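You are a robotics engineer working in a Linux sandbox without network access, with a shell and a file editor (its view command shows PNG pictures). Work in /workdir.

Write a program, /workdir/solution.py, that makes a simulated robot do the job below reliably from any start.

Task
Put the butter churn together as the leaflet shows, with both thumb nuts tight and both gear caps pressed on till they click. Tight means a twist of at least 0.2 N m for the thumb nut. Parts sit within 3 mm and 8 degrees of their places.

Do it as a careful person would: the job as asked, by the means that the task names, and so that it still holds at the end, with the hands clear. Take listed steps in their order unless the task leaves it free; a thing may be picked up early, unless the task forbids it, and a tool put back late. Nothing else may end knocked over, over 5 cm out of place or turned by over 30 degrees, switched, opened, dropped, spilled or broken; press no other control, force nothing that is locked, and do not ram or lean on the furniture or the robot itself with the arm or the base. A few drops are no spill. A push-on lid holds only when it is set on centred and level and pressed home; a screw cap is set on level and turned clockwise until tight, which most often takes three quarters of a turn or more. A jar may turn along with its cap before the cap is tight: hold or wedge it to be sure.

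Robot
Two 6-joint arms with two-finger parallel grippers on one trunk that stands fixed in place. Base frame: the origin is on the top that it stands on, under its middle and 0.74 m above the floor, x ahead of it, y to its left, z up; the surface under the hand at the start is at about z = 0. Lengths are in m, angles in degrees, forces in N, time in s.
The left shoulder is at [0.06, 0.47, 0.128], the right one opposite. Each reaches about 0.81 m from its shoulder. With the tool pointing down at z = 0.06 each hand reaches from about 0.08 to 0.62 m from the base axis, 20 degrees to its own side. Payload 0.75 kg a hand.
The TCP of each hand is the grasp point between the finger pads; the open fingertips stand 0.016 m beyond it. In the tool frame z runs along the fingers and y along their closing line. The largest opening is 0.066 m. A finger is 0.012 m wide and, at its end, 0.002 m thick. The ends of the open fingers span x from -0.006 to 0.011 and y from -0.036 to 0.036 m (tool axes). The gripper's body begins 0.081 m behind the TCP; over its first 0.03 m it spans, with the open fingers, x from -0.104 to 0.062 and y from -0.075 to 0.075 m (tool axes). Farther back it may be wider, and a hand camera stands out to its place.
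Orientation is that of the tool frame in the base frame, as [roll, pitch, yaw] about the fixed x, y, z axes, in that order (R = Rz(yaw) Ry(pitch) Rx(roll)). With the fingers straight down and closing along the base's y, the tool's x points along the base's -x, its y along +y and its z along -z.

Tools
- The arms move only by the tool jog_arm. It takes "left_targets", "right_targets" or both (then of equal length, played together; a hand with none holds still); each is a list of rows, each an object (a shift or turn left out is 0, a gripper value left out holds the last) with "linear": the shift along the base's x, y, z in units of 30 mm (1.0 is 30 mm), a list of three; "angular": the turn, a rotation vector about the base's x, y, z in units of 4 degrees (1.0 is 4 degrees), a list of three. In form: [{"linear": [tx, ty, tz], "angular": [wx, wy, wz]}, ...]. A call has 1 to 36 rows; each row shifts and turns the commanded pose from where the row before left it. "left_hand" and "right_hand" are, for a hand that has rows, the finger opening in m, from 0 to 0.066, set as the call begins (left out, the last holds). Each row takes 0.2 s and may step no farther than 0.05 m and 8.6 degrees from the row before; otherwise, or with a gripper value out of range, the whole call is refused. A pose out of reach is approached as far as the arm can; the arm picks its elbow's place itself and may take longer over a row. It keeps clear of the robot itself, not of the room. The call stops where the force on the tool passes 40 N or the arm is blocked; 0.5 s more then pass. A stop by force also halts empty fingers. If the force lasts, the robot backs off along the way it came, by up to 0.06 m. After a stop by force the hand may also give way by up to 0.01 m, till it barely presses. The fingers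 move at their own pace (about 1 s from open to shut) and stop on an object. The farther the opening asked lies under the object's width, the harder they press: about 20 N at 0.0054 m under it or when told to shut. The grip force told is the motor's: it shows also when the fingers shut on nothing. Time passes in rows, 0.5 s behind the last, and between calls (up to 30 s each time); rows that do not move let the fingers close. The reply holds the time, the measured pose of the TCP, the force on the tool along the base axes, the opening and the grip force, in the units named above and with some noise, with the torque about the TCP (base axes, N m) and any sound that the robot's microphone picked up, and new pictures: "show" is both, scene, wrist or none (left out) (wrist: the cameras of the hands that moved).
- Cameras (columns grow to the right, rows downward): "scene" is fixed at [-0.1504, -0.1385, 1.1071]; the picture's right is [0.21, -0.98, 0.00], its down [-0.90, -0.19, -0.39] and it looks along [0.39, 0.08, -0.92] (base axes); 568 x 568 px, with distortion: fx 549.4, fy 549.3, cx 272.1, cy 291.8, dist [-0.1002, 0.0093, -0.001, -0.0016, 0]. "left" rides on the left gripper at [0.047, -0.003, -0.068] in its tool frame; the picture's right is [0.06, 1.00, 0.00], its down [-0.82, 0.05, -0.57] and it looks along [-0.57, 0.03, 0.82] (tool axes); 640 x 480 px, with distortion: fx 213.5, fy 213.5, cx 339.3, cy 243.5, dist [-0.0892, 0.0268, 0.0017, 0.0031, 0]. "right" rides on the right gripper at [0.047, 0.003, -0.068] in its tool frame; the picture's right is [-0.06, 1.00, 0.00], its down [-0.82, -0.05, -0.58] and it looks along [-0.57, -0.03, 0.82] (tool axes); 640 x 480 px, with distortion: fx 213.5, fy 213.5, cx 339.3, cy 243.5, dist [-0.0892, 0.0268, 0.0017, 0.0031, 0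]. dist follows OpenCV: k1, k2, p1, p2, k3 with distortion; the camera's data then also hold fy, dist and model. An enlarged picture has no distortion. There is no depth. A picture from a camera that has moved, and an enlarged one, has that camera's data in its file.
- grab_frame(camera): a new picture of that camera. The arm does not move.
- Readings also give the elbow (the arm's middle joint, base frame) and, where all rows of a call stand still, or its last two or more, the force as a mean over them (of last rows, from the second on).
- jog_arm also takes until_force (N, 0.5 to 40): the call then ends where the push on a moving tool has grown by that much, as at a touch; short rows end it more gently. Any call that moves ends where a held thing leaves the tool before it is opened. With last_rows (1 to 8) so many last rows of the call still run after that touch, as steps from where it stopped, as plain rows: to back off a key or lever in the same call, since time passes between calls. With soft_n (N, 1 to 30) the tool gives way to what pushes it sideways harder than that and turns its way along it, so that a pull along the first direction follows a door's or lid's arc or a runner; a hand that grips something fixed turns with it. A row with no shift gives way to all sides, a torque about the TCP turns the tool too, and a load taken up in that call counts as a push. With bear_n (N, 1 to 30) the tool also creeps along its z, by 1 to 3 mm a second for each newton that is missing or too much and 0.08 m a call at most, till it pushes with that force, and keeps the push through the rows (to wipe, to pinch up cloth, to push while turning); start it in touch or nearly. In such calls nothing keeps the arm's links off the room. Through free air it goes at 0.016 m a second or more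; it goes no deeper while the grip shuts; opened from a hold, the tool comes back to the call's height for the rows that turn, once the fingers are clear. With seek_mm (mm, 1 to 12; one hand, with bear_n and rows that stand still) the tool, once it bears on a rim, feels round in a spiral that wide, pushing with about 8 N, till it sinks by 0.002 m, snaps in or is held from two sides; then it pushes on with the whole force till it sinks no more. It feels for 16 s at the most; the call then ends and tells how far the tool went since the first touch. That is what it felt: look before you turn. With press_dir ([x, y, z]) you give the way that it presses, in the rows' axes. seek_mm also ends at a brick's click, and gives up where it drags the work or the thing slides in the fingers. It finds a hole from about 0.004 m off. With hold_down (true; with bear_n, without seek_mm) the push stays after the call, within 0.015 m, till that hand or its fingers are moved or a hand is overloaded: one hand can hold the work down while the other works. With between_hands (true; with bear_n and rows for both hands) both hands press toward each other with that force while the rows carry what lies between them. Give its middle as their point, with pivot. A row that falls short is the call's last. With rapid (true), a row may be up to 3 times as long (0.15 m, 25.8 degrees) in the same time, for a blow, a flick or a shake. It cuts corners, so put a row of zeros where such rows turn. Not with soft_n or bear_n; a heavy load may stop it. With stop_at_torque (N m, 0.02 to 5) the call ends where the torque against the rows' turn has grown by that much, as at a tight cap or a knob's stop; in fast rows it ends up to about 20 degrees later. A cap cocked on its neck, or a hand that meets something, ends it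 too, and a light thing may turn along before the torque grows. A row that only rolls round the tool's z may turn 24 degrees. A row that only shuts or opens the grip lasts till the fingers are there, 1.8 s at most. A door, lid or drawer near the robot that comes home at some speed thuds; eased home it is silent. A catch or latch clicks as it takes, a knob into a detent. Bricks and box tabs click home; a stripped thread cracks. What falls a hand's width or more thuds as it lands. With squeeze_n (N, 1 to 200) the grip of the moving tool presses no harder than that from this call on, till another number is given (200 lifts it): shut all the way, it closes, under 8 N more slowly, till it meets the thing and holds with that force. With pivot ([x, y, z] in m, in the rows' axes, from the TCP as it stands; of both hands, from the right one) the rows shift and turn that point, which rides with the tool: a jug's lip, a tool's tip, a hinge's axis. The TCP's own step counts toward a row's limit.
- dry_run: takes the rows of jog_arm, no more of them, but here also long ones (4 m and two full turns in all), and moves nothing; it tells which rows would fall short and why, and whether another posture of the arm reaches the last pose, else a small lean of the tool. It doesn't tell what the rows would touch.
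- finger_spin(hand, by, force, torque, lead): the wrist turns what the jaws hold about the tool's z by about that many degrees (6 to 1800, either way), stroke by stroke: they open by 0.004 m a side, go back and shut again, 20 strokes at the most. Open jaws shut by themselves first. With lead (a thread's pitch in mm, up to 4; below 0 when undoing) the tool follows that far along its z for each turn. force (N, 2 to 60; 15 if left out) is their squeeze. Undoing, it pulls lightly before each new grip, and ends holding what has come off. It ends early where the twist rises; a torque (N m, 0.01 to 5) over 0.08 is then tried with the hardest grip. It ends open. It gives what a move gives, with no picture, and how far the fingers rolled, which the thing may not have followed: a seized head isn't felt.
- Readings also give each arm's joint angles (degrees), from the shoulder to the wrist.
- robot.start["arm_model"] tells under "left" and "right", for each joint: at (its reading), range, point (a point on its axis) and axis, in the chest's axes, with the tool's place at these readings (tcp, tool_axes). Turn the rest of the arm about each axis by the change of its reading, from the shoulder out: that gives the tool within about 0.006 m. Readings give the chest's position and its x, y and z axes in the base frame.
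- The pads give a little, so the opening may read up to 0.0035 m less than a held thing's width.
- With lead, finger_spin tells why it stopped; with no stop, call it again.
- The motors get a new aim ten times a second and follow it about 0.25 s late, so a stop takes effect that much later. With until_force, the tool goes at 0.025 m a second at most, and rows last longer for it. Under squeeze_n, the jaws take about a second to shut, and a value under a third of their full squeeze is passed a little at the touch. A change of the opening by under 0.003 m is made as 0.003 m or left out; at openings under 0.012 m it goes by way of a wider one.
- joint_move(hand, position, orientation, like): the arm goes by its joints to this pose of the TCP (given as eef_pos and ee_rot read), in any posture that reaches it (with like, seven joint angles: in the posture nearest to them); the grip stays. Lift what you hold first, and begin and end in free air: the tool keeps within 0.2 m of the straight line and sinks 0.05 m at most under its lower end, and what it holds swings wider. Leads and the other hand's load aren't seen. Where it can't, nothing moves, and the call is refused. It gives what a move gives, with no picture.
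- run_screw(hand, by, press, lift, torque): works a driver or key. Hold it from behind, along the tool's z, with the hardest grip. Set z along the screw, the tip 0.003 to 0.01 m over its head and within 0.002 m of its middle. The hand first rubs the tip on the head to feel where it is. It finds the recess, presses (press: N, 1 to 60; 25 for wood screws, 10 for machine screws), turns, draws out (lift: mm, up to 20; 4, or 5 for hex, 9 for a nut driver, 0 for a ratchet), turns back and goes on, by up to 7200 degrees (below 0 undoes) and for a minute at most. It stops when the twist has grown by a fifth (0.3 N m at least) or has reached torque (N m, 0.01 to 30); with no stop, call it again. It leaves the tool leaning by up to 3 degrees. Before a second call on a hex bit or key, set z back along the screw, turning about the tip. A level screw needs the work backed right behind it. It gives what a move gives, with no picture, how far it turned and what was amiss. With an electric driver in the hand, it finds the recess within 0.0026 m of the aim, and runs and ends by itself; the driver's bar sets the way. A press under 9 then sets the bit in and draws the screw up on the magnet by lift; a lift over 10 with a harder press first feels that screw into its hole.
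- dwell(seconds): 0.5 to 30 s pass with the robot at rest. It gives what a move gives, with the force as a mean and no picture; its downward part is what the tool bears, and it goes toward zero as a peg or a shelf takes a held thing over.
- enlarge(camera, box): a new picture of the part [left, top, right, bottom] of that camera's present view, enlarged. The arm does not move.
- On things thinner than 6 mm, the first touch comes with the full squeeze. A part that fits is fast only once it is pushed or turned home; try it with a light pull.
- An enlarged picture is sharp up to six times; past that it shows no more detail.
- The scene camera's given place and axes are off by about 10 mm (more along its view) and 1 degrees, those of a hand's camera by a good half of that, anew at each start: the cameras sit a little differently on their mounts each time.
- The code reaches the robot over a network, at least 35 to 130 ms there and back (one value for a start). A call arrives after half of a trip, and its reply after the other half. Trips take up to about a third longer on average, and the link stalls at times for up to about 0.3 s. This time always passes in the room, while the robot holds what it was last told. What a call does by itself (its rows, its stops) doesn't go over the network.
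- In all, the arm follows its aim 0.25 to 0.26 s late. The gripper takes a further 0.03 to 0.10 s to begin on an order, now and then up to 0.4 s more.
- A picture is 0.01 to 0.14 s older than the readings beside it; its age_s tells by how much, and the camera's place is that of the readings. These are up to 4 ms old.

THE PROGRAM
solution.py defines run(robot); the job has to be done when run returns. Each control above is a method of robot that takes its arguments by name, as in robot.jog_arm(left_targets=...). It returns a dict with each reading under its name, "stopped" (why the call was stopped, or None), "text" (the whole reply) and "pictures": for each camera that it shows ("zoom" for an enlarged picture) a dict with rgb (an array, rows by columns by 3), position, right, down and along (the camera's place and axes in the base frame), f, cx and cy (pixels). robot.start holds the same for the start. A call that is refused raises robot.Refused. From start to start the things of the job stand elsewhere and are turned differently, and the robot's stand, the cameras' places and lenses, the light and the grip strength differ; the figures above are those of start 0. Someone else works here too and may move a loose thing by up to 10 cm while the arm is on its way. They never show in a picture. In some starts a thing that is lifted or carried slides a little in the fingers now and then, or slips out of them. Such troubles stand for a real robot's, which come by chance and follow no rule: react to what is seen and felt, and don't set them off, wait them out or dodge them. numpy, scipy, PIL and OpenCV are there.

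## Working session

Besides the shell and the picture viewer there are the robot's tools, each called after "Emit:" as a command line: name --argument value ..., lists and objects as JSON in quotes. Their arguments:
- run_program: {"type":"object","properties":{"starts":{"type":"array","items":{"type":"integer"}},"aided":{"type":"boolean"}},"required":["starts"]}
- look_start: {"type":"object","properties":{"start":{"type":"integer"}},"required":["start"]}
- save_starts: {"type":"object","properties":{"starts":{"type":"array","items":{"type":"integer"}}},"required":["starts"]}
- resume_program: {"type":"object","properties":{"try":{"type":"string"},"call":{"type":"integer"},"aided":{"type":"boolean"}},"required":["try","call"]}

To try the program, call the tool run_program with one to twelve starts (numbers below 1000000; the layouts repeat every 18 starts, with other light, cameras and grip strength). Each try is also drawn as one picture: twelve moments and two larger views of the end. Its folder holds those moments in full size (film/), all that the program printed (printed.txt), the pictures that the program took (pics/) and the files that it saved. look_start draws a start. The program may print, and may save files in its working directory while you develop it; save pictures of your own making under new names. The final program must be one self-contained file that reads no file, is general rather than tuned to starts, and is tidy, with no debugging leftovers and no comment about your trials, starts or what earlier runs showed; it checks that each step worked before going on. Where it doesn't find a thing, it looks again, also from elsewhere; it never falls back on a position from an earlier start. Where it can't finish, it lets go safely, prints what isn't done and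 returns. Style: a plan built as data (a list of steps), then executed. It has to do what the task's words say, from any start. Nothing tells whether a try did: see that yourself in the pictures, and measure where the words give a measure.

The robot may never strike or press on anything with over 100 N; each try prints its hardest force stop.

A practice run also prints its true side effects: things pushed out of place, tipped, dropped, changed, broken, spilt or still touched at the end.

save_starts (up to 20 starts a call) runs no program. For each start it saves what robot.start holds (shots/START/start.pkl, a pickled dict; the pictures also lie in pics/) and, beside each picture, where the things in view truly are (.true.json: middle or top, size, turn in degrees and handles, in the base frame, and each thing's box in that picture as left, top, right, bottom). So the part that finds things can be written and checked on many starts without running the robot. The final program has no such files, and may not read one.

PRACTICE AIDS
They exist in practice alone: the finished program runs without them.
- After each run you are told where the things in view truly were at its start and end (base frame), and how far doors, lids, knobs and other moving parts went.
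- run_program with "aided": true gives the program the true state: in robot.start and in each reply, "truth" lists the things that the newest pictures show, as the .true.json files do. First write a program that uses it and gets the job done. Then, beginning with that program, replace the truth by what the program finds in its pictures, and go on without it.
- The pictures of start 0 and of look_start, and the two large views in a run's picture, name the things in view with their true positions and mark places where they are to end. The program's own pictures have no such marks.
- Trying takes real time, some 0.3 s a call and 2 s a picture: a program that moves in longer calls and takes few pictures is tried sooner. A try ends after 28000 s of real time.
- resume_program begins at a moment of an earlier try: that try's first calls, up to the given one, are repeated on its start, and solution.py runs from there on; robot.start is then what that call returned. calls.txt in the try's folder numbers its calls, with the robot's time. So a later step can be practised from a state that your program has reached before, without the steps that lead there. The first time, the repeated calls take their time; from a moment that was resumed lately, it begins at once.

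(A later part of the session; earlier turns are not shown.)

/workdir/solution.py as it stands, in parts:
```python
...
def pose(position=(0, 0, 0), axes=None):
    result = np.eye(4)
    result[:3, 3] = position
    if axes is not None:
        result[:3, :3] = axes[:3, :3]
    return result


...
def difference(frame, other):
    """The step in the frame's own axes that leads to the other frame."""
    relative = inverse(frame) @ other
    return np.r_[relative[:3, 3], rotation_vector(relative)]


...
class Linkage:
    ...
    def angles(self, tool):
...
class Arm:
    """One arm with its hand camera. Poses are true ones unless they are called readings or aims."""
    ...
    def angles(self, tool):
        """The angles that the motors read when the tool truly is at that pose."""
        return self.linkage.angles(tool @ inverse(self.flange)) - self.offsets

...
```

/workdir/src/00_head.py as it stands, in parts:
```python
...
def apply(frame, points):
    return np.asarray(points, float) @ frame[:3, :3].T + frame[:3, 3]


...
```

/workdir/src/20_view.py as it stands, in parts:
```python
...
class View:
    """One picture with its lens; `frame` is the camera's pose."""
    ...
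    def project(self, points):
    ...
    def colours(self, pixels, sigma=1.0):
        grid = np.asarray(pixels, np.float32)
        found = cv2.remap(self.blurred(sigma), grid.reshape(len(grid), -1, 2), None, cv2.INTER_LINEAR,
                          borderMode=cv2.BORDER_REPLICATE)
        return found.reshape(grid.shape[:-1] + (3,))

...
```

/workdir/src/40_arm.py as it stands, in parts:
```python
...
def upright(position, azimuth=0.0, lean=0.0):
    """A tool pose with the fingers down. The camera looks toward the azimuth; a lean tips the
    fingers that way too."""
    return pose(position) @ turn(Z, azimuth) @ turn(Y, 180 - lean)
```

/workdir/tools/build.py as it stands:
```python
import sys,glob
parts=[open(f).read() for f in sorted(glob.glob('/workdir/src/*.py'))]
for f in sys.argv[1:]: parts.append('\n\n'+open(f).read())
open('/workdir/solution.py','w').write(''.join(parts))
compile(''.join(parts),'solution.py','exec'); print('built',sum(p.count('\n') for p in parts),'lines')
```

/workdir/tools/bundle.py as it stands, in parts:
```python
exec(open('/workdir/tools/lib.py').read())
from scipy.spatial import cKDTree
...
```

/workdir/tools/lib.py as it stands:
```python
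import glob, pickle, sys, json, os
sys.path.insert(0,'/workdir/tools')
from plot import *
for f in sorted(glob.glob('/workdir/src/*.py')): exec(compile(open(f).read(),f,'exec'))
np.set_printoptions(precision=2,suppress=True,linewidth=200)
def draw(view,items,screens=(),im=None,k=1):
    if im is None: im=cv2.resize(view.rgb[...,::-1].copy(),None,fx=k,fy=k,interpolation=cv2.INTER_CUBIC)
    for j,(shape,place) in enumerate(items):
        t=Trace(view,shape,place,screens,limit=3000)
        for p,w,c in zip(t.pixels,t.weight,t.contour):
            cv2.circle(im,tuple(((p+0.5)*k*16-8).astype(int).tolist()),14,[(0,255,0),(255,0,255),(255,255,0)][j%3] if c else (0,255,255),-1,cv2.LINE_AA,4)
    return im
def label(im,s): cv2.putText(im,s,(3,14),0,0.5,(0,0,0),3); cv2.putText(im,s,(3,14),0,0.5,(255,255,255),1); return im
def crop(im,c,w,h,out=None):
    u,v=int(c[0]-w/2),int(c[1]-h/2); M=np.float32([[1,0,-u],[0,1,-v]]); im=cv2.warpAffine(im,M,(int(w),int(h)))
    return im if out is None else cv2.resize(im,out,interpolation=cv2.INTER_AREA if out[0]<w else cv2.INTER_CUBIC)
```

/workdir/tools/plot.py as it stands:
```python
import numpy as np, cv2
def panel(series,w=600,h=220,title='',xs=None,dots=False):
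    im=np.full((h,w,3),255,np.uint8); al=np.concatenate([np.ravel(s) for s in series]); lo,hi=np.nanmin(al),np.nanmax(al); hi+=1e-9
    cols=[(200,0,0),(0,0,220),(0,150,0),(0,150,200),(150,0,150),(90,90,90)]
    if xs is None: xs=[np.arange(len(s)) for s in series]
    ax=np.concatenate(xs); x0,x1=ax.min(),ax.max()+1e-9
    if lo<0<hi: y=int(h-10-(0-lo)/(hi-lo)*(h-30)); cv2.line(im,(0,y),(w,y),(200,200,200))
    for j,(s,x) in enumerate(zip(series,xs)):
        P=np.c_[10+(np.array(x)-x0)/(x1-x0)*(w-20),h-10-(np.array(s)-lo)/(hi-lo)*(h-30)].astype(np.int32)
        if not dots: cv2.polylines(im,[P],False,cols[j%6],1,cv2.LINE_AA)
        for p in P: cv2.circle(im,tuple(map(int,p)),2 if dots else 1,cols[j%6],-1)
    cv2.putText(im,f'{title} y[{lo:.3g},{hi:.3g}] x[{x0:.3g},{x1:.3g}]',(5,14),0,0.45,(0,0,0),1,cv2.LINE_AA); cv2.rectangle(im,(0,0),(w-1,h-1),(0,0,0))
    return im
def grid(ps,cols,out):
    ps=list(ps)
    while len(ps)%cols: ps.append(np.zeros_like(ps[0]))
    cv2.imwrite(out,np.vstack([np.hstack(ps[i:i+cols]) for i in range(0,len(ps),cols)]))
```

View /tmp/p.png

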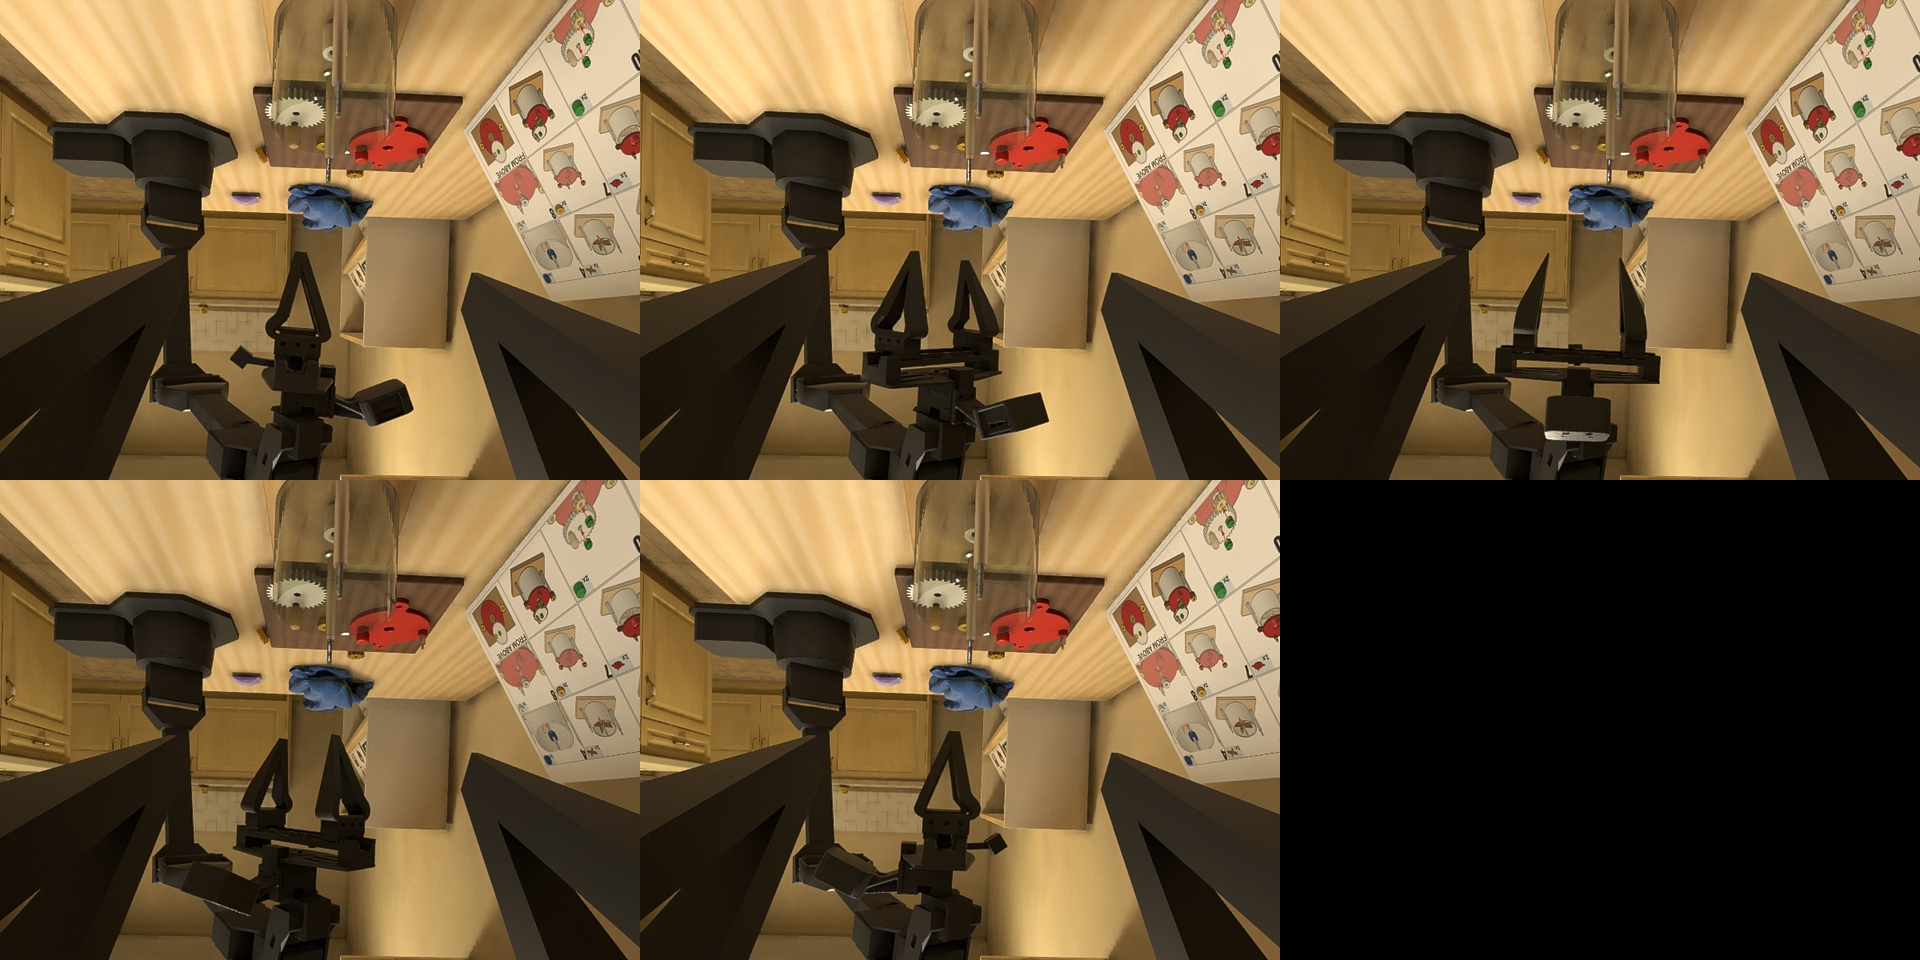

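```bash
cd /workdir && cat > /tmp/t.py <<'E'
exec(open('/workdir/tools/lib.py').read())
D=pickle.load(open(f'runs/009_start4/survey.pkl','rb')); looks=[d for d in D['out'] if d['tag']=='look']; ims=[]
for i,az,ax in ((0,0,0),(2,90,1),(4,180,0)):
    v=View(looks[i]['pic']); T=upright((300,-130,260),az)
    u,w=np.meshgrid(np.arange(-130,130,0.4),np.arange(-230,50,0.4)); P=np.zeros(u.shape+(3,)); P[...,ax]=u; P[...,2]=w
    im=v.colours(v.project(apply(T,P)),0.5); im=(255*(im/255)**0.55).astype(np.uint8)[...,::-1].copy()
    for k in range(-120,130,20): cv2.line(im,(int((k+130)/.4),0),(int((k+130)/.4),699),(0,255,0) if k==0 else (90,140,90),1); cv2.putText(im,str(k),(int((k+130)/.4),690),0,.35,(0,0,255))
    for k in range(-220,50,20): cv2.line(im,(0,int((k+230)/.4)),(650,int((k+230)/.4)),(0,255,0) if k==0 else (90,140,90),1); cv2.putText(im,str(k),(0,int((k+230)/.4)),0,.35,(0,0,255))
    ims.append(im)
grid(ims,3,'/tmp/p.png')
E
python3 /tmp/t.py
```

```text
(no output)
```

View /tmp/p.png

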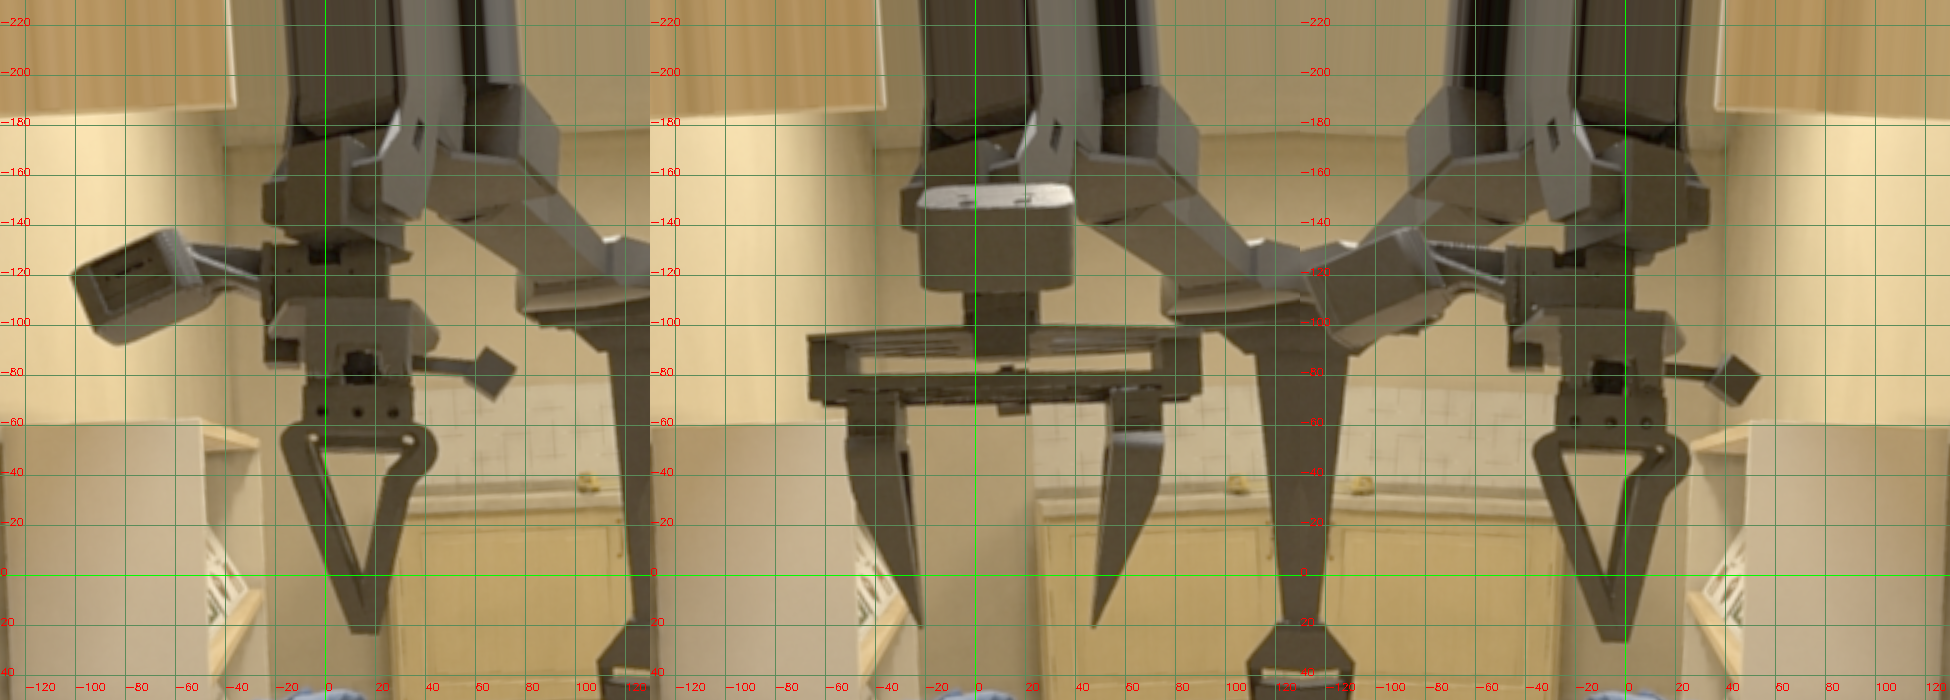

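```bash
cd /workdir
cat > /tmp/t.py <<'E'
exec(open('/workdir/tools/lib.py').read())
class R: pass
for s in range(4):
    D=pickle.load(open(f'runs/009_start{s}/survey.pkl','rb')); r=R(); r.start=D['start']; a=Arm(r,'right'); L=a.linkage
    print('start',s,'start reading',a.reading[:3,3])
    e=np.array([[difference(pose(l['goal'][:3,3]),pose(t['read'][:3,3]))[:3] for t in l['tr']] for l in D['log'] if l['mode']==1]); print(' degauss mean',e.mean((0,1)),'sd',e.std(0).ravel())
    q=np.array([[L.angles(t['read'])-L.angles(t['aim']) for t in l['tr']] for l in D['log'] if l['mode']==1]); print('  q mean',q.mean((0,1)),'sd',q.std((0,1)))
    if s==1:
      for l in D['log'][:9]:
        print('mode',l['mode'])
        for t in l['tr']: print('   aim',L.angles(t['aim'])-L.angles(l['goal']),'read',L.angles(t['read'])-L.angles(l['goal']),t['read'][:3,3]-l['goal'][:3,3])
E
python3 /tmp/t.py
```

```text
start 0 start reading [287.1 -19.  226.8]
 degauss mean [-1.95 -2.08  0.25] sd [0.66 0.82 0.94 0.3  0.48 0.79 0.49 0.8  0.93]
  q mean [-0.43  0.04 -0.11  1.08  0.93 -0.47] sd [0.12 0.24 0.34 0.2  0.41 0.12]
start 1 start reading [339.8 -90.4 227.3]
 degauss mean [-1.09 -1.97  0.73] sd [0.7  0.48 1.91 0.38 0.6  1.71 0.51 0.44 2.39]
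  q mean [-0.26 -0.25  0.24  0.5   0.35 -0.44] sd [0.22 0.13 0.48 0.37 0.49 0.2 ]
mode 0
   aim [0. 0. 0. 0. 0. 0.] read [-0.73  0.67  0.06  1.15  0.32 -0.86] [ 1.44 -1.55 -5.8 ]
   aim [ 0.24 -0.52  0.   -0.16 -0.16  0.16] read [-0.45  0.6   0.06  1.06  0.59 -0.59] [-0.76 -1.45 -5.2 ]
   aim [ 0.24 -0.52  0.   -0.16 -0.16  0.16] read [-0.44  0.5   0.17  1.06  0.48 -0.58] [-0.86 -1.45 -5.  ]
   aim [ 0.24 -0.52 -0.4  -0.16 -0.16  0.16] read [-0.45  0.39  0.08  0.95  0.49 -0.59] [-0.36 -1.55 -3.6 ]
   aim [ 0.24 -0.52  0.   -0.16 -0.16  0.16] read [-0.5   0.27 -0.02  1.03  0.3  -0.64] [ 0.14 -0.85 -2.1 ]
mode 1
   aim [ 0.  0. -0.  0.  0.  0.] read [-0.06 -0.28  0.47  0.03  0.08 -0.31] [-1.07 -2.06 -0.3 ]
   aim [ 0.  0. -0.  0.  0.  0.] read [-0.01 -0.28  0.48  0.06 -0.28 -0.25] [-0.77 -0.76 -0.3 ]
   aim [ 0.  0. -0.  0.  0.  0.] read [ 0.06 -0.31  0.89  0.03 -0.3  -0.19] [-1.97 -1.66 -2.2 ]
mode 2
   aim [0. 0. 0. 0. 0. 0.] read [-0.46  0.51 -0.14  0.47  0.16 -0.66] [ 1.99 -0.54 -3.3 ]
   aim [ 0.25 -0.11 -0.46  0.    0.57  0.25] read [-0.18  0.46 -0.04  0.52  0.55 -0.47] [-1.01 -0.94 -3.4 ]
   aim [ 0.2   0.18 -1.54  0.    1.37  0.2 ] read [-0.21  0.42 -0.73  0.58  1.36 -0.5 ] [-1.11 -1.34  0.5 ]
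   aim [ 0.16  0.55 -2.01  0.    1.46  0.16] read [-0.17  0.36 -1.16  0.5   1.56 -0.45] [-0.81 -0.64  3.3 ]
   aim [ 0.11  0.75 -1.68  0.    0.94  0.11] read [-0.16  0.39 -1.24  0.5   1.24 -0.44] [-0.21  0.66  3.4 ]
mode 0
   aim [0. 0. 0. 0. 0. 0.] read [-0.4  -0.97 -0.03  0.34  0.17 -0.69] [ 0.64 -2.25  7.3 ]
   aim [ 0.24  0.52  0.   -0.16 -0.16  0.16] read [-0.19 -0.68  0.29  0.19 -0.31 -0.38] [ 0.24 -1.05  3.5 ]
   aim [ 0.24  0.52 -0.4  -0.16  0.16  0.16] read [-0.   -0.39  0.25 -0.08  0.21 -0.17] [-0.86 -1.95  1.6 ]
   aim [ 0.    0.52 -0.4   0.   -0.16 -0.  ] read [-0.05 -0.36  0.12  0.35  0.33 -0.24] [-1.76 -1.25  2.  ]
   aim [ 0.24  0.52 -0.4  -0.16 -0.16  0.  ] read [-0.05 -0.34  0.14  0.37  0.01 -0.25] [-1.26 -0.35  1.8 ]
mode 1
   aim [0. 0. 0. 0. 0. 0.] read [ 0.01 -0.17  0.6   0.16  0.22 -0.37] [-2.12 -2.08 -1.7 ]
   aim [0. 0. 0. 0. 0. 0.] read [-0.13 -0.23  0.6   0.25  0.08 -0.41] [-1.12 -2.18 -1.2 ]
   aim [0. 0. 0. 0. 0. 0.] read [-0.13 -0.24  1.06  0.27 -0.65 -0.41] [-0.62 -1.28 -3.5 ]
mode 2
   aim [0. 0. 0. 0. 0. 0.] read [-0.69 -0.77 -0.64  0.86  1.   -0.93] [ 0.55 -2.81  9.  ]
   aim [ 0.28  0.53  0.98  0.   -1.51  0.28] read [-0.36 -0.31  0.5   0.86 -0.6  -0.62] [-0.35  0.09 -0.3 ]
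   aim [ 0.23  0.55  0.89  0.   -1.44  0.23] read [-0.34 -0.18  0.49  0.87 -0.62 -0.6 ] [-0.35  0.39 -1.2 ]
   aim [ 0.16  0.5   0.73  0.   -1.23  0.16] read [-0.35 -0.19  0.58  0.87 -0.7  -0.61] [-0.35  0.29 -1.6 ]
   aim [ 0.1   0.47  0.47  0.   -0.94  0.1 ] read [-0.31 -0.15  0.52  0.82 -0.28 -0.56] [-1.15 -0.61 -1.6 ]
mode 0
   aim [0. 0. 0. 0. 0. 0.] read [-0.25 -0.94 -0.2   0.02  0.2  -0.11] [ 1.08 -1.84  8.3 ]
   aim [ 0.24  0.52  0.4   0.   -0.16  0.  ] read [ 0.09 -0.58  0.3  -0.   -0.08 -0.07] [-1.32 -0.94  2.9 ]
   aim [-0.24  0.52 -0.4   0.    0.    0.  ] read [ 0.09 -0.41  0.27  0.08  0.19 -0.07] [-1.92 -1.34  1.7 ]
   aim [-0.24  0.52 -0.4   0.   -0.16  0.  ] read [ 0.09 -0.41  0.25  0.08  0.21 -0.07] [-1.92 -1.34  1.8 ]
   aim [-0.24  0.52 -0.4   0.   -0.16  0.  ] read [ 0.13 -0.42  0.25  0.    0.17 -0.03] [-1.82 -1.24  1.9 ]
mode 1
   aim [ 0.  0.  0.  0.  0. -0.] read [-0.41 -0.27 -0.01  0.65  0.76 -0.56] [-1.  -2.8  2.1]
   aim [ 0.  0.  0.  0.  0. -0.] read [-0.44 -0.29  0.19  0.57  0.39 -0.49] [-0.3 -2.7  1.2]
   aim [ 0.  0.  0.  0.  0. -0.] read [-0.41 -0.24  0.14  0.71  0.22 -0.47] [-0.4 -1.6  1.1]
mode 2
   aim [ 0.  0.  0.  0.  0. -0.] read [-0.53 -0.5  -1.1   0.72  1.2  -0.68] [ 1.08 -1.73  9.8 ]
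   aim [ 0.22  0.25  1.48  0.   -1.74  0.22] read [-0.31 -0.52  0.91  0.72 -0.8  -0.49] [-0.42 -0.83 -0.6 ]
   aim [ 0.22  0.45  1.06  0.   -1.51  0.22] read [-0.29 -0.25  0.9   0.68 -0.84 -0.47] [-0.22 -0.43 -2.7 ]
   aim [ 0.22  0.55  0.39  0.   -0.94  0.22] read [-0.29 -0.24  0.96  0.68 -0.5  -0.46] [-0.92 -1.63 -3.1 ]
   aim [ 0.2   0.96 -0.84  0.   -0.12  0.2 ] read [-0.28  0.35 -0.6   0.74  0.66 -0.44] [-0.22  0.27  0.3 ]
start 2 start reading [ 323.5 -139.7  228.5]
 degauss mean [-0.93 -0.49 -2.47] sd [0.34 0.69 2.25 0.69 0.6  2.36 0.31 0.7  1.9 ]
  q mean [-0.13  0.18  0.2   0.41  0.11 -0.14] sd [0.17 0.2  0.25 0.28 0.28 0.23]
start 3 start reading [347.1 -53.4 226.7]
 degauss mean [-0.91 -1.54  0.41] sd [0.63 0.33 1.97 0.5  0.75 1.26 0.47 0.28 2.07]
  q mean [-0.27 -0.09  0.05  0.61  0.43 -0.42] sd [0.18 0.32 0.3  0.41 0.32 0.17]
```

```bash
cd /workdir && cat > /tmp/t.py <<'E'
exec(open('/workdir/tools/lib.py').read())
D=pickle.load(open(f'runs/009_start4/survey.pkl','rb'))
grid([cv2.resize(d['pic']['rgb'][:300,:,::-1],None,fx=0.98,fy=0.98) for d in D['out'] if d['tag']=='raw'],3,'/tmp/p.png')
E
python3 /tmp/t.py
```

```text
(no output)
```

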